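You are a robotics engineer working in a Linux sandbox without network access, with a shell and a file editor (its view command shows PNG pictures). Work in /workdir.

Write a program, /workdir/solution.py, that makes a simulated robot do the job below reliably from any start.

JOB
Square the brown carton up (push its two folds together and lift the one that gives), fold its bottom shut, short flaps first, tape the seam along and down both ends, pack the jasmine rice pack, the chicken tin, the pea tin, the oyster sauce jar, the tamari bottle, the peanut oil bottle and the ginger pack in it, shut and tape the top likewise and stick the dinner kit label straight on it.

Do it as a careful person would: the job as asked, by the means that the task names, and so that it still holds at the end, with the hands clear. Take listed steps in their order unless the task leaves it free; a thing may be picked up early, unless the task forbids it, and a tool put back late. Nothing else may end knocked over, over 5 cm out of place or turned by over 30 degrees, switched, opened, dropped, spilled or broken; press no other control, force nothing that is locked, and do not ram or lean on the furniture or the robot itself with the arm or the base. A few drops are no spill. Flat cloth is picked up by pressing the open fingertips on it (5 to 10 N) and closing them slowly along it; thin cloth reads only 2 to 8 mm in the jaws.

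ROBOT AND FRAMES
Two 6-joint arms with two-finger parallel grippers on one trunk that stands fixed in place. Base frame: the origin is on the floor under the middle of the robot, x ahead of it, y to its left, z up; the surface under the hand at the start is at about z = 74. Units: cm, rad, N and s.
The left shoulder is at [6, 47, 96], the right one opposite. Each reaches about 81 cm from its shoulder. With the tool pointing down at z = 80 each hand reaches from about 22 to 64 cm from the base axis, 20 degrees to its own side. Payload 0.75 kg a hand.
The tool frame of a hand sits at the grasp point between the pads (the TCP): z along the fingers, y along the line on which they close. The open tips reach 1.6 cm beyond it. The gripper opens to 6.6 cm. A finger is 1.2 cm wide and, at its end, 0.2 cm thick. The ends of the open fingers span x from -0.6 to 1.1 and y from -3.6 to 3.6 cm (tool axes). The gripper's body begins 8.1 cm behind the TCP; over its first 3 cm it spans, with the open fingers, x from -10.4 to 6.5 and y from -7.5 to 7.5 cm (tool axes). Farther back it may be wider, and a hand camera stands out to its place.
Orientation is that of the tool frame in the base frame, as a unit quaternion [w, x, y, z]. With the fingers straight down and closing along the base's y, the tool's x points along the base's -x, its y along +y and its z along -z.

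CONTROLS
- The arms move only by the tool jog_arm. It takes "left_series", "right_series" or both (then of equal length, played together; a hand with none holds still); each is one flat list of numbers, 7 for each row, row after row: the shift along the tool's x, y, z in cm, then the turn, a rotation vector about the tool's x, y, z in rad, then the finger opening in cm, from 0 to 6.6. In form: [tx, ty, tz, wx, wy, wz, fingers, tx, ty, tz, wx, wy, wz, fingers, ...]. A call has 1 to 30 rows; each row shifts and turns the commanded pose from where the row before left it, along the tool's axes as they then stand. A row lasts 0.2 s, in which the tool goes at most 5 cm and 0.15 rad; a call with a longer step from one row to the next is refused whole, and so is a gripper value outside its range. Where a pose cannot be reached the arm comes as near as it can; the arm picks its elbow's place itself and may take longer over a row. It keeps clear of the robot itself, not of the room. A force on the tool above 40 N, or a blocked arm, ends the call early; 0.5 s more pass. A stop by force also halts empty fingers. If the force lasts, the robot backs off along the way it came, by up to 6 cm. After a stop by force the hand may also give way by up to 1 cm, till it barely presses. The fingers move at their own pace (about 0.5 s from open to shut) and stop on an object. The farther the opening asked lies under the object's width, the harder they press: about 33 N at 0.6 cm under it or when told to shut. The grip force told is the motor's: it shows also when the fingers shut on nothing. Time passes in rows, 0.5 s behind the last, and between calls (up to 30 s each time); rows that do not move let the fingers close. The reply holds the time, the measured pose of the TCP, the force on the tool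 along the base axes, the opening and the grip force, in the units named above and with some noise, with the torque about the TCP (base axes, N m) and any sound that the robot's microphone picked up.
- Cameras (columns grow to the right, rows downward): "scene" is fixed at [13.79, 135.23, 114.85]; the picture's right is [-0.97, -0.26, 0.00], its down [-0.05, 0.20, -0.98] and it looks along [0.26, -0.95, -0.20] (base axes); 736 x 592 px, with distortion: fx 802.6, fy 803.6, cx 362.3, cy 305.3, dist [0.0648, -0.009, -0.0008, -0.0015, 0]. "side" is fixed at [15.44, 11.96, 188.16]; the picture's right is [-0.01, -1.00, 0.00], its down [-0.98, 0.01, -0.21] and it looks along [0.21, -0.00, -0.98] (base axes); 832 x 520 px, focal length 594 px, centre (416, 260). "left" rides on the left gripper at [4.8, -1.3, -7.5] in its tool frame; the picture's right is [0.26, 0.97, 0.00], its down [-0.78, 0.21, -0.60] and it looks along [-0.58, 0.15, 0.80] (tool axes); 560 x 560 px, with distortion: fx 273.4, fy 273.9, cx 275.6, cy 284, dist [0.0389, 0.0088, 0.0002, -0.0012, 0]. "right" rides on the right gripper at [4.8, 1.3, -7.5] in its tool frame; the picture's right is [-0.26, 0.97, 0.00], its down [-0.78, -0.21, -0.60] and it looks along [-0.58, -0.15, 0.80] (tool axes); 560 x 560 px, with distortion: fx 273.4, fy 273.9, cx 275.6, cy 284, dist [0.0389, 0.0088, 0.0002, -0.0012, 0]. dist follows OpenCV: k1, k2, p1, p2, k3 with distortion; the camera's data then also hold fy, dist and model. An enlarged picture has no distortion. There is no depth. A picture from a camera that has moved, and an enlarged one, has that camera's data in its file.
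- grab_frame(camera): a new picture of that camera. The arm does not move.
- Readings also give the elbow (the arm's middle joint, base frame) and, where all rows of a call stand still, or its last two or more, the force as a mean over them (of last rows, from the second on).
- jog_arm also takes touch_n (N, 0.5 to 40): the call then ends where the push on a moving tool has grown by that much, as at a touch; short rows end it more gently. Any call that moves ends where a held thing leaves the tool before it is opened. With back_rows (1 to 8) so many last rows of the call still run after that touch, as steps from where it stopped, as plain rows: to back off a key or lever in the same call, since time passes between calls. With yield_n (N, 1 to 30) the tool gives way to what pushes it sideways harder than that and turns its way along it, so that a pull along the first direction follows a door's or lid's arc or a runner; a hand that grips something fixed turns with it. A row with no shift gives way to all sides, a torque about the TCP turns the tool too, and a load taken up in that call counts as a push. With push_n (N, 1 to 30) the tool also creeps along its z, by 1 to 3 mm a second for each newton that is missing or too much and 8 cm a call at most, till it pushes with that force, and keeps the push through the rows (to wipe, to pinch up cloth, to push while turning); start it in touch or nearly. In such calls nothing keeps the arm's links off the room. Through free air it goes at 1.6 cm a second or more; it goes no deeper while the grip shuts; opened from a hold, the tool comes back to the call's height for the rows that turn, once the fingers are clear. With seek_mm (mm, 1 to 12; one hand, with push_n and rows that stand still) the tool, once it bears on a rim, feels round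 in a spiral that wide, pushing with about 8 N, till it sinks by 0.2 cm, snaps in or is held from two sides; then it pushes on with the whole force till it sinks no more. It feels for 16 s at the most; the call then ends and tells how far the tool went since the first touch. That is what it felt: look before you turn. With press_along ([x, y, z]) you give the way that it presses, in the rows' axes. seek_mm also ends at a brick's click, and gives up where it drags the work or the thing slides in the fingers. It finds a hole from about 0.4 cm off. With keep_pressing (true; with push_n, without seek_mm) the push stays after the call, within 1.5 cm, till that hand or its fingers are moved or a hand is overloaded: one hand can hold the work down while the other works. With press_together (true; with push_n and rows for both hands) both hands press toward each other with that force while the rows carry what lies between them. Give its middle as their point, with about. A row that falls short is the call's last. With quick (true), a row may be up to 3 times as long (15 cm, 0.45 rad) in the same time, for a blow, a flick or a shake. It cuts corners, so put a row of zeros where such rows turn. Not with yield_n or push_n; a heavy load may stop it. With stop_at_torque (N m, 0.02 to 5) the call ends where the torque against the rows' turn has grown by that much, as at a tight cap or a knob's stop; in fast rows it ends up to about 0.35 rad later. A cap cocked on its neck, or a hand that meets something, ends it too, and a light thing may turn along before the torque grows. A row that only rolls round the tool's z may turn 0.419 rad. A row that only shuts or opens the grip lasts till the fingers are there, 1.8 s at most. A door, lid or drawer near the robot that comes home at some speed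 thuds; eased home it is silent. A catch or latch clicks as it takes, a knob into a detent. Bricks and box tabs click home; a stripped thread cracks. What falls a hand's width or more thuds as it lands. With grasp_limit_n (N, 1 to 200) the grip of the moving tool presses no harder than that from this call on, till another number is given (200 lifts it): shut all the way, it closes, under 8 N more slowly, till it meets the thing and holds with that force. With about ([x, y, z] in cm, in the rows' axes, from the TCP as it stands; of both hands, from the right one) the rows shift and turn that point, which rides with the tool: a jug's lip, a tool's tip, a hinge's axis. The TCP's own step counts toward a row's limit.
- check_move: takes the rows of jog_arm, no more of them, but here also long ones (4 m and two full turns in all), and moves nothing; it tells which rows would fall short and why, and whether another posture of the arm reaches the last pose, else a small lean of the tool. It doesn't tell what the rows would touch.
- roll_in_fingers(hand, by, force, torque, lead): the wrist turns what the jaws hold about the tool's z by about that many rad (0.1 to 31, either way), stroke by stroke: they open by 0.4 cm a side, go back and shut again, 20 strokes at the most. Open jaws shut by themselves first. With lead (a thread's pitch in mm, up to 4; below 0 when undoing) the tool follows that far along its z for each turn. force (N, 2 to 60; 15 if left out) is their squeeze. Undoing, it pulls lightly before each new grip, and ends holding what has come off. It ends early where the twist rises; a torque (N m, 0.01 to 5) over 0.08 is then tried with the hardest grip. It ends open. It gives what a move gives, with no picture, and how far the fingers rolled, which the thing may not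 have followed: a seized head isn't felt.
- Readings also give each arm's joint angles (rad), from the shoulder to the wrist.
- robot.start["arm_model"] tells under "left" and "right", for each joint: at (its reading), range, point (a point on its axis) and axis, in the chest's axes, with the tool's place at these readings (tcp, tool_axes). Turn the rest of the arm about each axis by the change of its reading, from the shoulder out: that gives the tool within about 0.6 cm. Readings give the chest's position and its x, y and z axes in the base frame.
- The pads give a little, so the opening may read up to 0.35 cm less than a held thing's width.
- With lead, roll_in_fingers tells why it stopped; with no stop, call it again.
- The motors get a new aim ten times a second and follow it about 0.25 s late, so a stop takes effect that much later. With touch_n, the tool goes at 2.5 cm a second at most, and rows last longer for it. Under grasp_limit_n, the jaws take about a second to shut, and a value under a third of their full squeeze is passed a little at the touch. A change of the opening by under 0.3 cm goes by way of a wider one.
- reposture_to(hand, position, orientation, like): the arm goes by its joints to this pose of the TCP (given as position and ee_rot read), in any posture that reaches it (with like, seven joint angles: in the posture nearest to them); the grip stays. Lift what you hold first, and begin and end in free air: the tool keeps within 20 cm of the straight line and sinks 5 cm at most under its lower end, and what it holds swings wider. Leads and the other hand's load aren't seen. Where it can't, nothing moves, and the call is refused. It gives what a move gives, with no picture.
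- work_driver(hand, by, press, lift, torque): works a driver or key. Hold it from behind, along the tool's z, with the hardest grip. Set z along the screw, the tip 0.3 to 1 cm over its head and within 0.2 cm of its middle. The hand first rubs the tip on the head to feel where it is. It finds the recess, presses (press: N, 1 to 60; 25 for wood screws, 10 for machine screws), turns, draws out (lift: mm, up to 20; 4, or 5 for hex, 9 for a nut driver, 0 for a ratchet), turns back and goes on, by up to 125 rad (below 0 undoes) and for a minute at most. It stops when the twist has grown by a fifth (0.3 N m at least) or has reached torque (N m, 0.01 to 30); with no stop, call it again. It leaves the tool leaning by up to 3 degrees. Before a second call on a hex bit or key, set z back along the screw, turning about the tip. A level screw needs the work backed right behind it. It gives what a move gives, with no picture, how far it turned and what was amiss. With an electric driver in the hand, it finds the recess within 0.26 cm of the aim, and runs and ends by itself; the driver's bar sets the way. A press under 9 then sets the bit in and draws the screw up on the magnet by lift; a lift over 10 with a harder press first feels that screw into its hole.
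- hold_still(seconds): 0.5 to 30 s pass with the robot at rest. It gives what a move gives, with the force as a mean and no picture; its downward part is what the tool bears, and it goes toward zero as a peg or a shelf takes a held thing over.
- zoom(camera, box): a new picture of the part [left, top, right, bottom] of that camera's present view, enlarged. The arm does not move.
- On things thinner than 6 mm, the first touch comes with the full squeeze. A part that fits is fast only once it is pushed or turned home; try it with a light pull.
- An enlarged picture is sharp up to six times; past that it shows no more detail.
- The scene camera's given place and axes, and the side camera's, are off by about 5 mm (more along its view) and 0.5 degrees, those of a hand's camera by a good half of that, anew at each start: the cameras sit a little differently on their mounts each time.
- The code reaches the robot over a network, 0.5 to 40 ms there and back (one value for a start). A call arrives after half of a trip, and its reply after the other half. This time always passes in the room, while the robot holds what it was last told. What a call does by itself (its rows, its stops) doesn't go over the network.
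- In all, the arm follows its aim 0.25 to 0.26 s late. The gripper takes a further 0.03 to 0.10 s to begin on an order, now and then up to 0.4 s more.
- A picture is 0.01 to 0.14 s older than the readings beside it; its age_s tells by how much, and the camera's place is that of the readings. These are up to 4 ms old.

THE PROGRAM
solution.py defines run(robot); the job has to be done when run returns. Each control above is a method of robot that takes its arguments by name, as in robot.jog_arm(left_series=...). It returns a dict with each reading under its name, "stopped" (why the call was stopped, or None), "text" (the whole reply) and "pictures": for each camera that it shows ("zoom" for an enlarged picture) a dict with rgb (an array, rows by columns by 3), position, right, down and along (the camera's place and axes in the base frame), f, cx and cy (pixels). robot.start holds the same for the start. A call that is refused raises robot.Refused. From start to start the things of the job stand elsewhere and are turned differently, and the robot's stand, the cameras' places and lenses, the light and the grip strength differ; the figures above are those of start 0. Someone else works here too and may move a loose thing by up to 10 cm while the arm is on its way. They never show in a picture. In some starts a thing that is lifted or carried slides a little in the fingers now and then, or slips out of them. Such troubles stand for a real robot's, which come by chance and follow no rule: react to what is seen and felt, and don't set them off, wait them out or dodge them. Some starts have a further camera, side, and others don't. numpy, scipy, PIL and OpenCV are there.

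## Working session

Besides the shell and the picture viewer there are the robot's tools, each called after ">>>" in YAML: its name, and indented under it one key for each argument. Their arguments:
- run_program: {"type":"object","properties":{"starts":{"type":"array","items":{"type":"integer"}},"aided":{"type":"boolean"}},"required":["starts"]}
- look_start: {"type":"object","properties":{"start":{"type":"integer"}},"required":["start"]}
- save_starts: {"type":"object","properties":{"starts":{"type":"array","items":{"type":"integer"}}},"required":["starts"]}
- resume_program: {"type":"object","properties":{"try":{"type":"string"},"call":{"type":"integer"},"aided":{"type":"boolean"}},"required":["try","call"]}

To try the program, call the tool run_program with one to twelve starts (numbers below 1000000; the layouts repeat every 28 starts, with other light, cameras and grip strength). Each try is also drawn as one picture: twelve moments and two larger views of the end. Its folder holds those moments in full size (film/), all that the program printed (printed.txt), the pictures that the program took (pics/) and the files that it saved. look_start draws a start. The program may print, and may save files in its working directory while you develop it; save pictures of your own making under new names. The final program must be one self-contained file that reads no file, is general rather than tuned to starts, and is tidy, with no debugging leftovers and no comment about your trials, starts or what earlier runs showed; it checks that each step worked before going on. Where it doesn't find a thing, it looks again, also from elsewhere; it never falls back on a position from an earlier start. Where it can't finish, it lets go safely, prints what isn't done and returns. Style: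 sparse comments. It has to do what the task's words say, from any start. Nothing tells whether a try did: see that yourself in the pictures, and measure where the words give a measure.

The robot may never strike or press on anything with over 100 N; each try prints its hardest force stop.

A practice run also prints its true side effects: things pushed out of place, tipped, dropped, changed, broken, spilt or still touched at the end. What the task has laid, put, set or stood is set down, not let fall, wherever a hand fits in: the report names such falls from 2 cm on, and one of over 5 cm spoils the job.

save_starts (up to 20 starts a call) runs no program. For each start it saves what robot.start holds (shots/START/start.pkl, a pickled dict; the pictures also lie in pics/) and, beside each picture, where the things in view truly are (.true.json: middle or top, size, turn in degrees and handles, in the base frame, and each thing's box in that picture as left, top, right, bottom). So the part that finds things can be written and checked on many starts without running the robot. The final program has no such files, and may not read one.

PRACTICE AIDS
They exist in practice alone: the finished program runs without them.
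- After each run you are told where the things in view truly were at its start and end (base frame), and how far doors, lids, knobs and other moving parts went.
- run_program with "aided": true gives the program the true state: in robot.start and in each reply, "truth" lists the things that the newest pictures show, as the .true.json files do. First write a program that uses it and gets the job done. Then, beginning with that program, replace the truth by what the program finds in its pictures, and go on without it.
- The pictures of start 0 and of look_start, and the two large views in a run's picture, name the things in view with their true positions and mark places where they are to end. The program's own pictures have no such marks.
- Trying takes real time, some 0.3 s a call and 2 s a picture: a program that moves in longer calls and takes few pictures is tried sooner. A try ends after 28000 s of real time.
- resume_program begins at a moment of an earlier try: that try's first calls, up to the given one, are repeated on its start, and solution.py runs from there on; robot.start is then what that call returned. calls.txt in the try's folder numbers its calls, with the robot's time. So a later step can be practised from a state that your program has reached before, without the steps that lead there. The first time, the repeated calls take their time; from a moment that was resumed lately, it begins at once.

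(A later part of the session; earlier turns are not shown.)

```bash
cd /workdir; cat src/c_motion.py; cat src/a_kin.py
```

```text
# ---- Motion ----

# How far each joint yields to the arm's weight, to its friction and to a load.
DROOP = vec(0, 2.7, 2, 5, 4, 0) / 1000
DRAG = vec(4, 16, 10, 5, 6, 5) / 1000
GIVE = vec(5, 8, 6, 40, 40, 55) / 1000
RAISE = vec(0, -1, 0, 0, 0, 0)


class Arm:
    def __init__(self, hands, side):
        self.hands, self.side, self.sign = hands, side, 1 if side == 'left' else -1
        self.errors, self.grip = np.zeros(18), OPEN
        self.carry()
        self.read(hands.robot.start)
        self.resync()
        self.home = self.solve(tip((34, 42 * self.sign, 106), lean(15, X), -X))

    def read(self, reply):
        s = -self.sign
        self.reading = np.delete(reply[self.side + '_joint angles'], 2) * (s, 1, 1, s, 1, s)
        self.gap, self.squeeze = reply[self.side + '_finger_gap'], reply[self.side + '_grip_force']

    def carry(self, thing=None, weight=0.0):
        self.held, self.weight, self.point = thing, weight, 1.6 * Z
        self.width, self.source = (self.gap, self.goal) if thing else (0, None)
        self.hold = inv(self.goal) @ thing.frame if thing else np.eye(4)
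        self.load = [part.moved(inv(self.goal)) for part in thing.parts()] if thing else []

    def check_load(self):
        if self.held and self.gap < self.width / 3:
            self.held.frame = pose((self.goal - self.source)[:3, 3] * (0.7, 0.7, 0)) @ self.source @ self.hold
            self.held.lost = True
            self.carry()
            raise Trouble('something slipped out of the fingers')
        if self.held:
            self.held.frame = self.goal @ self.hold

    def offset(self, q, errors=None):
        """How far the joints truly are from their readings."""
        errors = self.errors if errors is None else errors
        return np.radians(errors[:6] + errors[6:12] * weight_torques(self.side, q))

    def moment(self, T, force):
        centre = self.load[0].frame[:3, 3] if self.load else Z
        return np.cross(T[:3, :3] @ self.point, force) + np.cross(T[:3, :3] @ centre, self.weight * Z)

    def support(self, q):
        """What the command needs on top of a posture to bear the arm and its load, and to push with its point."""
        wrench = np.r_[self.weight * Z + self.force, self.moment(chain(self.side, q)[0], self.force)]
        return GIVE * (jacobian(self.side, q).T @ wrench) / 100 - DROOP * weight_torques(self.side, q)

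    def resync(self):
        self.force, self.push = np.zeros((2, 3))
        self.sent = chain(self.side, self.reading + self.support(self.reading))[0]
        self.q = self.reading + self.offset(self.reading)
        self.drag, self.trim = np.zeros((2, 6))

    @property
    def goal(self):
        return chain(self.side, self.q)[0]

    @property
    def at(self):
        return chain(self.side, self.reading + self.offset(self.reading))[0]

    @property
    def lag(self):
        return self.at[:3, 3] - self.goal[:3, 3]

    def parts(self, q):
        T = chain(self.side, q)[0]
        return arm_parts(self.side, q, max(self.gap, self.grip)) + [part.moved(T) for part in self.load]

    def solve(self, T, like=np.zeros(6)):
        options = [q for q in postures(self.side, T) if ease(q - self.offset(q)) > 0]
        require(options, f'the {self.side} hand cannot reach {T[:3, 3].round()}')
        return min(options, key=lambda q: np.abs(q - like).sum())

    def within_reach(self, T):
        outward = unit((apply(T, -HAND * Z) - SHOULDER[self.side]) * (1, 1, 0))
        return pose(-1.2 * max(0, stretch(self.side, T) - 59) * outward) @ T

    def room(self, way, q):
        """How near the joints come to their ends along a list of poses, begun in a posture."""
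        least = ease(q - self.offset(q))
        for A, B in zip(way, way[1:]):
            count = int(max(np.array(apart(A, B)) / (4, 0.2))) + 1
            for t in np.arange(1, count + 1) / count:
                before, q = q, min(postures(self.side, blend(A, B, t)), key=lambda p: np.abs(p - q).sum(), default=None)
                if q is None or np.abs(q - before).max() > 0.8:
                    return -1
                least = min(least, ease(q - self.offset(q)))
        return least

    def entry(self, way):
        """The room along a list of poses and the posture to begin it in."""
        rated = [(self.room(way, q), q) for q in postures(self.side, way[0])]
        return max(rated, key=lambda r: min(r[0], 0.15) - np.abs(r[1] - self.q).sum() / 200, default=(-1, None))

    def row(self, q, remaining):
        self.force = self.force + (self.push - self.force) / (remaining if self.push.any() else min(2, remaining))
        self.drag = np.clip(self.drag + (q - self.q) / 0.008, -1, 1)
        self.trim = self.trim * np.exp(-norm(q - self.q) / 0.5)
        self.q = q
        step = inv(self.sent) @ chain(self.side, q - self.offset(q) + self.support(q) + DRAG * self.drag + self.trim)[0]
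        slide, spin = step[:3, 3], rotvec(step[:3, :3])
        slide, spin = slide / max(1, norm(slide) / 4.99), spin / max(1, norm(spin) / 0.149)
        self.sent = self.sent @ pose(slide, rot(spin))
        return [float(v) for v in (*slide, *spin, self.grip)]

    def move(self, *way, speed=18.0, push=0 * Z):
        self.hands.move({self: way}, speed, lambda s: push)

    def slide(self, *offset, **options):
        self.move(shift(*offset) @ self.goal, **options)

    def back(self, distance, **options):
        self.move(self.goal @ shift(0, 0, -distance), **options)

    def fingers(self, gap):
        self.grip = min(gap, OPEN)
        self.hands.follow({self: [self.q]})

    def clasp(self, width, name):
        self.fingers(0)
        require(max(0.1, width - 0.7) < self.gap < width + 0.6, f'the fingers missed the {name}')

    def correct(self):
        """Takes the present lag out of the moves that follow."""
        self.trim = np.clip(self.trim + 0.9 * (self.q - self.reading - self.offset(self.reading)), -0.04, 0.04)

    def track(self, corners):
        """The rows of a way by the joints; while the wrist passes through straight, no other joint moves."""
        rows = []
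        for a, b in zip(corners, corners[1:]):
            if a[4] * b[4] < 0 and (a != b).sum() > 1:
                straight = a + (b - a) * a[4] / (a[4] - b[4])
                rows += self.track([a, *[straight + np.clip(q, -0.3, 0.3) * np.eye(6)[4] for q in (a, b)], b])
                continue
            way = [chain(self.side, q)[0] for q in np.linspace(a, b, 9)]
            count = max(np.abs(b - a).max() / 0.2, 8 * (np.array([apart(*pair) for pair in zip(way, way[1:])]) / (4.2, 0.13)).max())
            rows += list(np.linspace(a, b, int(count) + 2)[1:])
        return rows

    def detours(self, end):
        middle = (self.q + end) / 2
        yield []
        for height in (0.12, 0.25, 0.45):
            yield [middle + height * RAISE]
            yield [self.q + height * RAISE, end + height * RAISE]
        for height in (0, 0.2, 0.4):
            yield [self.q + height * RAISE, self.home, end + height * RAISE]
        rng = np.random.default_rng(0)
        for _ in range(150):
            yield [q + RAISE * rng.uniform(0, 0.3) + rng.normal(0, spread, 6) * (0.5, 0.3, 0.5, 1, 1, 1)
                   for q, spread in ((self.q, 0.15), (middle, 0.6), (end, 0.15))]

    def route(self, end):
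        """A track to a posture round what is in the way; the berth narrows only toward the two ends."""
        obstacles = self.hands.obstacles(self)
        first, last = (clearances(self.parts(q), obstacles) for q in (self.q, end))
        widest = np.where(np.minimum(first, last) < -1, np.minimum(first, last), 3)
        best, chosen = -1.5, None
        for vias in self.detours(end):
            if any(ease(q) < min(0.1, ease(self.q), ease(end)) for q in vias):
                continue
            track = self.track([self.q, *vias, end])
            spare = 0
            for k, q in enumerate(track):
                berth = np.minimum(widest, np.minimum(first + 0.7 * k, last + 0.7 * (len(track) - k - 2)))
                spare = min(spare, (clearances(self.parts(q), obstacles) - berth).min())
                if spare <= best:
                    break
            else:
                best, chosen = spare, track
                if best > -0.1:
                    break
        require(chosen, f'the {self.side} hand finds no free way')
        return chosen

    def travel(self, end):
        self.push = 0 * Z
        require(any(self.hands.play({self: self.route(end)}) for _ in range(3)), f'the {self.side} hand is held up')

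    def reach(self, *way):
        """Travels to the first of some poses, in a posture from which the rest can be followed."""
        room, q = self.entry(way)
        require(room > 0, f'the {self.side} hand cannot work at {way[-1][:3, 3].round()}')
        self.travel(q)

    def park(self):
        self.grip = self.grip if self.held else OPEN
        if np.abs(self.q - self.home).max() > 0.01:
            self.travel(self.home)


class Hands:
    def __init__(self, robot):
        self.robot, self.heard = robot, ''
        self.left, self.right = self.arms = [Arm(self, side) for side in SIDES]

    def other(self, arm):
        return self.arms[arm is self.left]

    def obstacles(self, arm):
        return FURNITURE + self.other(arm).parts(self.other(arm).q)

    def note(self, reply):
        self.heard += str(reply.get('heard', ''))
        for arm in self.arms:
            arm.read(reply)
        return reply['stopped'] or next((key for key in reply if 'out of reach' in key), None)

    def wait(self, seconds):
        self.note(self.robot.hold_still(seconds=seconds))

    def play(self, tracks):
        """Sends joint tracks of equal length; False if the robot stopped short."""
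        count = len(next(iter(tracks.values())))
        for first in range(0, count, 30):
            rows = range(first, min(first + 30, count))
            series = {arm.side + '_series': [v for k in rows for v in arm.row(track[k], count - k)] for arm, track in tracks.items()}
            stop = self.note(self.robot.jog_arm(**series))
            for arm in tracks:
                if stop:
                    arm.resync()
                elif np.abs(arm.q - arm.reading).max() > 1.5:
                    arm.q = arm.solve(arm.goal, arm.reading)
            for arm in self.arms:
                arm.check_load()
            if stop:
                return False
        return True

    def follow(self, tracks):
        """Plays tracks, and goes on more slowly after a stop, which the joints' friction alone can cause."""
        pushes = {arm: arm.push for arm in tracks}
        for _ in range(3):
            for arm in tracks:
                arm.push = pushes[arm]
            if self.play(tracks):
                return
            done = sum(norm(np.array(track) - arm.q) for arm, track in tracks.items()).argmin()
            tracks = {arm: [q for pair in zip([arm.q, *track[done:]], track[done:]) for q in np.linspace(*pair, 3)[1:]]
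                      for arm, track in tracks.items()}
        raise Trouble('a hand is held up')

    def move(self, ways, speed=18.0, push=None):
        """Moves one hand or both straight through their lists of poses, leg for leg, while a push builds up or fades."""
        for arm in ways:
            arm.push = push(arm.sign) if push else 0 * Z
        legs = max(len(way) for way in ways.values())
        ways = {arm: [arm.goal, *way] + [way[-1]] * (legs - len(way)) for arm, way in ways.items()}
        pace = vec(0.2 * speed, min(0.12, 0.02 * speed))
        clock = np.cumsum([0] + [1e-3 + max((apart(*way[k:k + 2]) / pace).max() for way in ways.values()) for k in range(legs)])
        rows = int(max(clock[-1], *[norm(arm.push - arm.force) / 4 for arm in ways])) + 1
        moments = np.interp(np.linspace(0, clock[-1], rows + 1)[1:], clock, np.arange(legs + 1)) - 1e-9
        tracks = {arm: [arm.q] for arm in ways}
        for (arm, way), s in itertools.product(ways.items(), moments):
            tracks[arm].append(arm.solve(blend(way[int(s)], way[int(s) + 1], s % 1), tracks[arm][-1]))
            require(np.abs(tracks[arm][-1] - tracks[arm][-2]).max() < 2, f'the {arm.side} wrist is at its end')
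        self.follow({arm: track[1:] for arm, track in tracks.items()})

    def both(self, way, speed=18.0, push=None):
        """Moves each hand through the poses that a function gives for its side, 1 or -1."""
        self.move({arm: way(arm.sign) for arm in self.arms}, speed, push)
"""Sets up a carton, packs a dinner kit in it, tapes it shut and labels it."""
import contextlib
import itertools

import cv2
import numpy as np
from scipy.spatial.transform import Rotation

X, Y, Z = np.eye(3)
TABLE = 74.0
OPEN = 6.6
SIDES = ('left', 'right')


class Trouble(Exception):
    pass


def require(condition, complaint):
    if not condition:
        raise Trouble(complaint)


# ---- Geometry ----

def vec(*values):
    return np.array(values, float)


def norm(v):
    return np.linalg.norm(v, axis=-1)


def unit(v):
    v = np.asarray(v, float)
    return v / (norm(v)[..., None] + 1e-12)


def sin(degrees):
    return np.sin(np.radians(degrees))


def cos(degrees):
    return np.cos(np.radians(degrees))


def wrap(angle, period=2 * np.pi):
    return (angle + period / 2) % period - period / 2


def heading(degrees):
    return vec(cos(degrees), sin(degrees), 0)


def bearing(v):
    return np.degrees(np.arctan2(v[1], v[0]))


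def rot(v):
    return cv2.Rodrigues(np.array(v, float))[0]


def rotvec(R):
    return Rotation.from_matrix(R).as_rotvec()


def pose(p, R=np.eye(3)):
    T = np.eye(4)
    T[:3, :3], T[:3, 3] = R, p
    return T


def shift(x, y, z):
    return pose((x, y, z))


def turn(axis, degrees):
    return pose(0, rot(unit(axis) * np.radians(degrees)))


def spot(x, y, z, yaw):
    return shift(x, y, z) @ turn(Z, yaw)


def inv(T):
    return pose(-T[:3, :3].T @ T[:3, 3], T[:3, :3].T)


def apply(T, points):
    return np.asarray(points, float) @ T[:3, :3].T + T[:3, 3]


def blend(A, B, t):
    return pose(A[:3, 3] + t * (B[:3, 3] - A[:3, 3]), A[:3, :3] @ rot(t * rotvec(A[:3, :3].T @ B[:3, :3])))


def apart(A, B):
    """The distance and the angle between two poses."""
    return norm(A[:3, 3] - B[:3, 3]), np.arccos(np.clip(((A[:3, :3] * B[:3, :3]).sum() - 1) / 2, -1, 1))


def aim(z, x):
    z = unit(z)
    x = unit(x - z * np.dot(x, z))
    return np.column_stack([x, np.cross(z, x), z])


def lean(degrees, toward):
    return unit(toward) * sin(degrees) - Z * cos(degrees)


def tip(point, along, camera):
    """The tool pose with the fingertips at a point and the hand's camera on a given side."""
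    return pose(point, aim(along, camera)) @ shift(-0.25, 0, -1.6)


# ---- Kinematics ----

SHOULDER = {'left': vec(6, 47, 96), 'right': vec(6, -47, 96)}
UPPER, KINK, FORE, HAND = 30.58, 0.196, 30.0, 19.98
LOW = vec(-3.05, -1.81, 0.45, -3.05, -1.83, -3.05)
HIGH = vec(3.05, 1.22, 2.8, 3.05, 2.19, 3.05)


def chain(side, q):
    """The tool pose, and a point on each joint's axis with its direction."""
    R0 = rot(Z * q[0])
    elbow = SHOULDER[side] + R0 @ rot(Y * (q[1] + KINK))[:, 2] * UPPER
    R2 = R0 @ rot(Y * (q[1] + q[2]))
    wrist = elbow + R2[:, 2] * FORE
    R3 = R2 @ rot(Z * q[3])
    R = R3 @ rot(Y * q[4]) @ rot(Z * q[5])
    points = np.array([SHOULDER[side], SHOULDER[side], elbow, wrist, wrist, wrist])
    axes = np.array([Z, R0[:, 1], R0[:, 1], R2[:, 2], R3[:, 1], R[:, 2]])
    return pose(wrist + R[:, 2] * HAND, R), points, axes


def jacobian(side, q):
    T, points, axes = chain(side, q)
    return np.vstack([np.cross(axes, T[:3, 3] - points).T, axes.T])


def stretch(side, T):
    return norm(T[:3, 3] - T[:3, 2] * HAND - SHOULDER[side])


def postures(side, T):
    """Both wrist postures for a tool pose; none when it is out of reach."""
    w = T[:3, 3] - T[:3, 2] * HAND - SHOULDER[side]
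    d = norm(w)
    if not 12 < d < UPPER + FORE - 0.3:
        return []
    bend = np.arccos((d * d - UPPER ** 2 - FORE ** 2) / (2 * UPPER * FORE))
    q0 = np.arctan2(w[1], w[0])
    q1 = np.arccos(w[2] / d) - np.arctan2(FORE * np.sin(bend), UPPER + FORE * np.cos(bend)) - KINK
    q2 = bend + KINK
    W = (rot(Z * q0) @ rot(Y * (q1 + q2))).T @ T[:3, :3]
    q3, q4, q5 = np.arctan2(W[1, 2], W[0, 2]), np.arccos(np.clip(W[2, 2], -1, 1)), np.arctan2(W[2, 1], -W[2, 0])
    return [vec(q0, q1, q2, q3, q4, q5), vec(q0, q1, q2, wrap(q3 + np.pi), -q4, wrap(q5 + np.pi))]


def weight_torques(side, q):
    T, points, axes = chain(side, q)
    masses = ((0.8, 0.35 * points[1] + 0.65 * points[2], 2), (0.75, 0.4 * points[2] + 0.6 * points[3], 3),
              (1.0, points[3] + 9 * T[:3, 2], 6))
    torque = np.zeros(6)
    for mass, centre, n in masses:
        arm = centre - points[:n]
        torque[:n] += 0.0981 * mass * (arm[:, 0] * axes[:n, 1] - arm[:, 1] * axes[:n, 0])
    return torque


def ease(q):
    return min((q - LOW).min(), (HIGH - q).min())
```

```bash
cd /workdir; cat src/g_carton.py; cat src/i_run.py
```

```text
# ---- The carton ----

INVERTED, UPRIGHT = TABLE + 13.6, TABLE + 5.8
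SPREAD = -69


def on_flap(carton, k, angle, point, along, camera):
    """The tool pose with the tips at a point of a flap; the directions are the carton's."""
    R = carton.frame[:3, :3]
    return tip(apply(carton.flap(k, angle), point), R @ along, R @ camera)


def on_bed(start, end, share, s, height=0):
    """A fingertip on the flat carton, a share of its way from one spot to another."""
    point = apply(blend(start, end, share), (np.clip(40 - (start + end)[0, 3] / 2, -4, 2), 14.5 * s - 7.5, 1 - 0.2 * s + height))
    outward = (point - SHOULDER[SIDES[s < 0]]) * (1, 1, 0)
    return tip(point, lean(np.clip(2 * norm(outward) - 102, 10, 40), outward), -outward)


def on_fold(bed, s, angle, press=0.0, lift=0.0):
    """An edge of the closed tips pressing into the left or right fold of a lying carton that is open by an angle."""
    late = np.interp(angle, (50, 90), (0, 1))
    bed = bed @ shift(0, -4 * late, 0)
    if s > 0:
        return bed @ tip((0, 11 - press, 0.22 + 0.3 * late + lift), lean(34 + 10 * late, -Y), -X) @ shift(0, 0.2, 0)
    point = (0, press - 11 - 16 * cos(angle), 0.43 + 16 * sin(angle) + lift)
    return bed @ tip(point, lean(23 + late * np.interp(bed[1, 3], (6, 17), (-15, 7)), Y), Y) @ shift(-0.55, 0, 0)


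def pinch(carton, k, off=0.0):
    return carton.flap(k, carton.upper[k]) @ tip((off, -2 if k == FAR else 0.5, 6.05), lean(45, Y), Y if k == FAR else -Y)


def sheared(cell, corner):
    """The inverted carton on the spot where its corners are bent."""
    far = spot(48, np.clip(0.4 * cell.bed[1, 3] - 5, -7, 0.5) + (90 - corner) / 9, INVERTED + 0.5, 0)
    return Carton(far @ inv(Carton(np.eye(4), corner).wall(FAR)), corner)


def clamp(frame, s, camera, slope, gap):
    """Open tips against a long wall, toward the upper flaps' side by a slope."""
    return frame @ tip((0, s * (8.35 + gap + 0.55 * abs(sin(slope))), -3), vec(0, -s * cos(slope), -sin(slope)), camera * Z)


def choose_sites(cell):
    tools = cell.gun.parts() + cell.feeder.parts()

    def first_free(frames, parts):
        return max(frames, key=lambda frame: min(2, clearance(parts(frame), tools)))

    cell.bed = first_free([spot(46, y, TABLE, 0) for y in range(-8, 19)], lambda bed: Carton.lying(*bed[:2, 3], 0).parts()
                          + hand_parts(on_fold(bed, -1, 0, -2), 0))
    tools += hand_parts(cell.gun.frame @ GUN_GRASP, 4.5)
    x = np.clip(cell.front + 9, 39, 40)
    cell.bottom_site = first_free([spot(x + 0.5, y - 0.5, INVERTED, -25) for y in range(-6, 0)], lambda frame: Carton(frame).parts())
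    cell.top_site = spot(x, -1, UPRIGHT, -25)


def workroom(cell):
    """What the carton and the left hand will sweep until the bottom is shut."""
    beds = [blend(cell.carton.bed, cell.bed, t) for t in np.linspace(0, 1, 5)]
    frames = [blend(sheared(cell, 90).frame, cell.bottom_site, t) for t in (0.5, 1)]
    parts = [Part(bed, (-15, -28.5, 0), (15, 12.5, 9)) for bed in beds] + [Part(T, (-13, -10, -14), (13, 10, 0)) for T in frames]
    parts += [part for corner in range(40, 141, 20) for part in sheared(cell, corner).parts()]
    hands = [on_bed(cell.carton.bed, cell.bed, share, 1) for share in np.linspace(0, 1, 5)]
    hands += [on_fold(cell.bed, 1, angle, press) for angle, press in ((0, -1.7), (90, -1.2))]
    return parts + [part for T in hands for part in hand_parts(T, 0)]


def packing_room(cell):
    hands = [clamp(cell.top_site @ turn(Y, 180), 1, camera, -42, gap) for camera in (-1, 1) for gap in (-1, 4)]
    parts = [Part(cell.top_site, (-x, -y, -6), (x, y, 6)) for x, y in ((20, 9), (12, 17))]
    return parts + [part for T in hands for part in hand_parts(T, 0)]


def make_room(cell, needed):
    """Clears what is needed now, and as far as it can leaves the groceries ready for packing."""
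    def stow(thing):
        return clearance(thing.parts(), needed) < -0.5 and set_aside(cell, cell.left, thing, needed)

    needed, later = ([Part(part.frame, -part.half - 1, part.half + 1, None, part.curved) for part in parts]
                     for parts in (needed, packing_room(cell)))
    carton, waiting = Carton(cell.top_site, 90, [SPREAD] * 4, 90), cell.groceries
    for _ in range(12):
        left = [thing for thing in waiting if not make_handy(cell, thing, carton, needed + later)]
        if len(left) == len(waiting) and not any(stow(thing) or hand_over(cell, thing) for thing in left):
            break
        waiting = left
    require(all(clearance(thing.parts(), needed) > -1.5 for thing in waiting), 'there is no room for the carton')


def slide_to_bed(cell):
    for count in range(4):
        cell.measure(cell.right, 0.5)
        ends = cell.carton.bed, cell.bed
        if np.dot(apart(*ends), (1, 20)) < 2 + 0.4 * count:
            return
        for arm in cell.arms:
            arm.grip = 0
            arm.reach(on_bed(*ends, 0, arm.sign, 3), on_bed(*ends, 1, arm.sign))
        cell.both(lambda s: [on_bed(*ends, 0, s)], 4, lambda s: -3 * Z)
        cell.both(lambda s: [on_bed(*ends, share, s) for share in np.linspace(0, 1, 6)], 7, lambda s: -4 * Z)
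        cell.both(lambda s: [on_bed(*ends, 1, s, 5)], 10)
        cell.carton.become(Carton.lying(*cell.bed[:2, 3], 0))
        cell.left.park()
    raise Trouble('the flat carton does not slide')


def open_up(cell):
    """Pushes the two folds together and lifts the one that gives."""
    def squeeze(force, *angles):
        diagonal = unit((0, 22 + 16 * cos(angles[-1]), -16 * sin(angles[-1])))
        cell.both(lambda s: [on_fold(beds[s], s, max(a, ajar)) for a in angles], 4, lambda s: force * (diagonal if s < 0 else -Y))

    ajar = cell.carton.corner - 3 if cell.carton.corner > 7 else 0
    bed = cell.carton.bed @ shift(0, 1.2, 0)
    for arm in cell.arms:
        arm.grip = 0
        arm.reach(on_fold(cell.carton.bed, arm.sign, ajar, -1.2, 4), on_fold(bed, arm.sign, ajar), on_fold(bed, arm.sign, 90))
    cell.both(lambda s: [on_fold(cell.carton.bed, s, ajar, -1.2)], 4, lambda s: -1.5 * Z)
    beds = {arm.sign: pose(arm.lag * (1, arm.sign > 0, 1)) @ bed for arm in cell.arms}
    cell.right.move(*[on_fold(beds[-1], -1, max(1.2, ajar), press) for press in (-2.2, 0)], speed=3)
    for force, *angles in ((8, 0.4), (20, 8), (20, 16), (8, 25, 35), (6, 50))[3 * (ajar > 8):]:
        squeeze(force, *angles)
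    if (cell.left.lag - cell.right.lag) @ bed[:3, 1] < 2.3:
        squeeze(4, 65, 80, 90)
        cell.right.move(*[on_fold(bed, -1, 90, press, lift) for press, lift in ((-3, 0), (-11, 2), (-19, 6))])
        cell.carton.become(Carton.lying(*apply(bed, -4 * Y)[:2], bearing(bed[:3, 0]), 30))
    else:
        squeeze(8, 35, 20, 2)
        cell.right.move(on_fold(bed, -1, 2, -2), on_fold(bed, -1, 2, -2, 8), speed=6)
    cell.left.move(on_fold(beds[1], 1, 50, -0.5, 0.3), speed=4)
    cell.left.slide(0, 0, 12)
    cell.left.park()
    cell.measure(cell.right, 8)
    require(cell.carton.corner > 23, 'the carton did not open')


def stand_up(cell):
    """Takes the carton by a short bottom flap and stands it on its top flaps."""
    carton, arm = cell.carton, cell.right
    T, end = pinch(carton, FAR), sheared(cell, 46)
    way = [shift(0, 0, 5) @ T @ shift(-2, 0, -6.3), T @ shift(-2, 0, -6.3), T]
    arm.grip = 4.5
    arm.reach(*way, shift(0, 0, 14) @ T)
    arm.move(*way, speed=8)
    arm.clasp(BOARD, 'flap')
    arm.carry(carton)
    arm.slide(0, 0, 14)
    arm.reach(shift(0, 0, 5) @ pinch(end, FAR), pinch(end, FAR), pinch(Carton(cell.bottom_site), FAR))
    arm.move(pinch(end, FAR), speed=6)
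    arm.carry()
    carton.become(end)
    cell.measure(cell.left, 8)


def square(cell):
    """Bends the corners past square, so that they stay square, and carries the carton to where it is closed."""
    def bring(*cartons, speed=12, lift=1.3):
        cell.both(lambda s: [shift(0, 0, lift) @ pinch(carton, 1 + s) for carton in cartons], speed)

    def take(*later):
        way = [pinch(cell.carton, NEAR, off) @ shift(0, 0, -back) for off, back in ((0.5, 7), (0.5, 1.2), (0, 1.2), (0, 0))]
        arm.grip = 3.4
        arm.reach(*way, *[pinch(carton, NEAR) for carton in later])
        arm.move(*way[:2], speed=8)
        arm.grip = 1.4
        arm.move(way[2], speed=1)
        arm.move(way[3], speed=4)
        arm.clasp(BOARD, 'flap')

    arm, site, corner = cell.left, cell.bottom_site, 90
    take(*[sheared(cell, a) for a in (46, 90, 150)], Carton(site))
    bring(*[sheared(cell, a) for a in np.linspace(cell.carton.corner, 152, 14)])
    cell.wait(2)
    bring(*[sheared(cell, a) for a in np.linspace(152, 90, 9)])
    bring(*[Carton(blend(sheared(cell, 90).frame, shift(0, 0, 0.5) @ site, t)) for t in np.linspace(0, 1, 6)], speed=8)
    for _ in range(4):
        cell.carton.become(Carton(site))
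        bring(Carton(site, corner), speed=4, lift=0)
        arm.fingers(4.5)
        arm.back(7)
        cell.measure(arm, 5)
        if abs(cell.carton.corner - 90) < 3.6:
            return
        corner += 90 - cell.carton.corner
        take()
    raise Trouble('the carton does not stay square')


def fold_short_flap(cell, arm):
    """Bends a short flap far into the carton, so that it stays level."""
    def pushing(*steps):
        return [crease @ tip((-inward, 3, z), lean(tilt, Y), -Y) for inward, z, tilt in steps]

    crease = cell.carton.flap(1 + arm.sign, 0)
    way = pushing((-2, 10, 40), (-2, 6.5, 35), (1, 6.5, 35), (4, 4, 30), (4.5, 0, 25), (3.5, -3.3, 20), (1.85 + 0.35 * arm.sign, -4, 20))
    arm.grip = 0
    arm.reach(*way)
    arm.move(*way, speed=7)
    cell.wait(10)
    arm.move(*pushing((4, -2, 20), (5, 4, 30), (5, 10, 40)), speed=10)
    cell.carton.upper[1 + arm.sign] = 88


def straddle_seam(cell):
    way = [cell.carton.top @ tip((-6, y, z), lean(40, X), -X) for y, z in ((2.5, 9.5), (2, 6), (1, 3), (0, 0.3))]
    cell.left.grip = OPEN
    cell.left.reach(*way)
    cell.left.move(*way, speed=8)
    cell.left.move(way[-1], push=-7 * Z)


def hold_seam(cell):
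    """The left hand leaves its long flap and comes down on both; then the right hand is free."""
    arm = cell.left
    arm.move(shift(0, 0, 3) @ arm.goal, shift(1, 5, 10) @ arm.goal)
    cell.carton.upper[:] = 90, 50, 90, 90
    straddle_seam(cell)
    cell.carton.upper[:] = 90
    cell.right.move(shift(0, 0, 3) @ cell.right.goal, shift(-2, -10, 8) @ cell.right.goal)


def shut_bottom(cell):
    def folding(s, angle, off=0.5, x=0):
        return on_flap(carton, 2 - s, angle, (off, -s * x, 6 - angle / 90), lean(46 - angle / 15, -s * Y), -s * Y)

    carton, left, right = cell.carton, cell.left, cell.right
    fold_short_flap(cell, left)
    for count in range(3):
        T = on_flap(carton, LEFT, carton.upper[LEFT], (0, 5, 6.4), lean(20, X), X)
        left.grip = 4.5
        left.reach(T @ shift(0, 0, -4), T)
        left.move(T, speed=8)
        left.clasp(BOARD, 'flap')
        if not count:
            right.fingers(4)
            right.back(6)
        fold_short_flap(cell, right)
        left.fingers(4)
        left.back(4)
        left.park()
        cell.measure(right, 2, 10)
        if carton.upper[FAR] > 83:
            break
        right.park()
    require(min(carton.upper[::2]) > 75, 'a short flap stands up again')
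    for arm in cell.arms:
        arm.grip = OPEN
        arm.reach(shift(0, 0, 1) @ folding(arm.sign, 0, 4), folding(arm.sign, 0), folding(arm.sign, 91))
    cell.both(lambda s: [folding(s, 0, 2.5)])
    cell.both(lambda s: [folding(s, angle) for angle in range(0, 92, 13)], 6)
    right.move(folding(-1, 91, x=5), speed=6)
    hold_seam(cell)


def turn_over(cell):
    def way(s, camera, direction):
        begin = [shift(0, 0, z) @ clamp(start, s, camera, slope, gap) for z, slope, gap in ((6, 42, 4), (0, 42, 2), (0, 42, -1), (9, 35, -1))]
        end = [shift(0, 0, z) @ clamp(cell.top_site @ turn(Y, 180), s, camera, -slope, gap)
               for z, slope, gap in ((11, 35, -1), (3, 41, -0.8), (0.3, 42, -0.4), (0.3, 42, 2.5), (8, 42, 5))]
        return begin + [clamp(spot(41, -1, 97, -5) @ turn(Y, direction * a), s, camera, 0, -1) for a in range(0, 181, 20)] + end

    def best(arm, direction):
        return max(((arm.entry(w)[0], w) for w in (way(arm.sign, camera, direction) for camera in (1, -1))), key=lambda r: r[0])

    def follow(first, last, speed):
        cell.move({arm: plan[arm][1][first:last] for arm in cell.arms}, speed)

    start = cell.carton.frame
    plan = max(({arm: best(arm, direction) for arm in cell.arms} for direction in (1, -1)), key=lambda p: min(r[0] for r in p.values()))
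    for arm in cell.arms:
        arm.grip = OPEN
        arm.reach(*plan[arm][1])
    for leg in ((1, 2, 18), (2, 3, 4), (3, 4, 8), (4, 15, 18)):
        follow(*leg)
    with contextlib.suppress(Trouble):
        follow(15, 17, 6)
    follow(17, 18, 5)
    follow(18, 19, 18)
    cell.carton.become(Carton(cell.top_site, 180 - cell.carton.corner, lower=90))
    cell.right.park()
    cell.measure(cell.left)


def spread_flaps(cell):
    """Bends the top flaps outward, out of the hand's way."""
    def long(s, angle, off):
        return on_flap(carton, 2 - s, angle, (off, 0, 6), lean(20 + angle / 20, 0.6 * X - s * Y), -X)

    def short(s, angle, off):
        return on_flap(carton, 1 + s, angle, (off, 0, 6), lean(20, 0.3 * X - s * Y), -X)

    carton = cell.carton
    for arm in cell.arms:
        arm.grip = 0
        arm.reach(shift(0, 0, 5) @ long(arm.sign, 0, -2), long(arm.sign, -120, 0), short(arm.sign, -120, 0))
    for inside in (long, short):
        cell.both(lambda s: [inside(s, 0, -2)] + [inside(s, -a, -0.6) for a in range(0, 121, 15)], 8)
        cell.wait(8)
        cell.both(lambda s: [inside(s, -a, -1.5) for a in (90, 60, 30, 0)], 10)
    carton.upper[:] = SPREAD


def shut_top(cell):
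    def short(s, angle, off, r, side=0):
        toward = -s * Y + s * X * np.interp(angle, (0, 50, 75), (0.45, 0.3, 0))
        return on_flap(carton, 1 + s, angle, (off, side, r), lean(np.interp(angle, (-50, 25), (42, 32)), toward), toward)

    def wedge(x, z):
        return carton.top @ tip((x, 4, z), lean(35, -Y), -Y)

    def fold_long(arm):
        way = [on_flap(carton, 2 - arm.sign, angle, (off, 3, r), lean(tilt, -arm.sign * Y), -arm.sign * Y) for angle, off, r, tilt in (
            (-70, 2, 10, 55), (-70, 1.8, 7.5, 55), (-50, 1.3, 6.7, 55), (-25, 0.8, 6, 50), (0, 0.5, 6, 45), (25, 0.5, 6, 40),
            (50, 0.5, 6, 40), (75, 0.3, 5.5, 40), (90, -0.4, 5, 40))]
        arm.grip = 0
        arm.reach(shift(0, 0, 6) @ way[0], *way)
        arm.move(*way, speed=8)
        carton.upper[2 - arm.sign] = 90

    carton, left, right = cell.carton, cell.left, cell.right
    cell.measure(left, 1, 8)
    lift = ((-70, 1.8, 9.5), (-70, 1.6, 7.8), (-50, 1.5, 7.3), (-25, 1.1, 6.7), (0, 0.7, 6.3), (25, 0.6, 6), (50, 0.5, 6), (75, 0.3, 6), (92, 0.2, 6))
    for arm in cell.arms:
        arm.grip = 0
        arm.reach(shift(0, 0, 2) @ short(arm.sign, *lift[0]), *[short(arm.sign, *step) for step in lift])
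    cell.both(lambda s: [short(s, *step) for step in lift], 8)
    # The open left hand then keeps both short flaps down, a finger on each.
    left.move(wedge(-8, 8))
    left.fingers(OPEN)
    cell.move({left: [wedge(*xz) for xz in ((-7.5, 6.5), (-4, 5.5), (-1.5, 2.5), (-0.8, 1.2), (0, 0.3), (0, -1.6))],
               right: [short(-1, 100, 0.2, 5.5, -4)]}, 6)
    right.move(short(-1, 90, 6, 6, -6), short(-1, 90, 9, 6, -16))
    carton.upper[::2] = 95
    fold_long(right)
    left.move(wedge(0, 7))
    fold_long(left)
    hold_seam(cell)
# ---- The job ----

def steps(cell):
    yield 'find everything', survey
    yield 'make room', lambda cell: make_room(cell, workroom(cell))
    yield 'lay the carton ready', slide_to_bed
    yield 'open the carton', open_up
    yield 'stand it up', stand_up
    yield 'square it', square
    yield 'fold the bottom', shut_bottom
    yield 'tape the bottom', tape
    yield 'make room for packing', lambda cell: make_room(cell, packing_room(cell))
    yield 'turn the carton over', turn_over
    yield 'spread the top flaps', spread_flaps
    for thing in cell.groceries:
        yield f'pack the {thing.name}', lambda cell, thing=thing: pack(cell, thing)
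    yield 'fold the top', shut_top
    yield 'tape the top', tape
    yield 'stick the label on', label


def let_go(cell):
    """Puts back what the hands hold and takes them clear."""
    for arm in cell.arms[::-1]:
        if arm.held is cell.gun:
            arm.slide(0, 0, 8, speed=8)
            return_gun(cell)
        elif arm.held in cell.groceries:
            arm.move(arm.within_reach(shift(0, 0, max(0, 97 - arm.goal[2, 3])) @ arm.goal), speed=10)
            place(arm, arm.source, 5)
        elif clearance(arm.parts(arm.q), cell.loose()) < 2:
            arm.carry()
            arm.fingers(arm.gap + 1)
            arm.move(arm.within_reach(shift(0, 0, 4) @ arm.goal @ shift(0, 0, -5)), speed=8)
        arm.park()


def gather(cell):
    """Finds what has slipped out of the fingers and stands up what has fallen over."""
    for thing in cell.things:
        if thing.lost:
            cell.unseen = [UNSEEN]
            cell.find(thing, cell.arms)
            cell.unseen = []
    for thing in cell.groceries:
        stand_again(cell, thing)


def attempt(cell, step):
    for remaining in range(4, -1, -1):
        try:
            gather(cell)
            return step(cell)
        except (Trouble, cell.robot.Refused) as trouble:
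            print(trouble)
            if not remaining or step in (stand_up, square, shut_bottom, tape, turn_over, spread_flaps, shut_top, label):
                raise
            let_go(cell)


def run(robot):
    cell = Cell(robot)
    pending = list(steps(cell))
    try:
        while pending:
            attempt(cell, pending[0][1])
            pending.pop(0)
    except (Trouble, robot.Refused) as trouble:
        print(f'Stopped because {trouble}. Not done:', ', '.join(name for name, _ in pending))
        with contextlib.suppress(Trouble, robot.Refused):
            let_go(cell)
```

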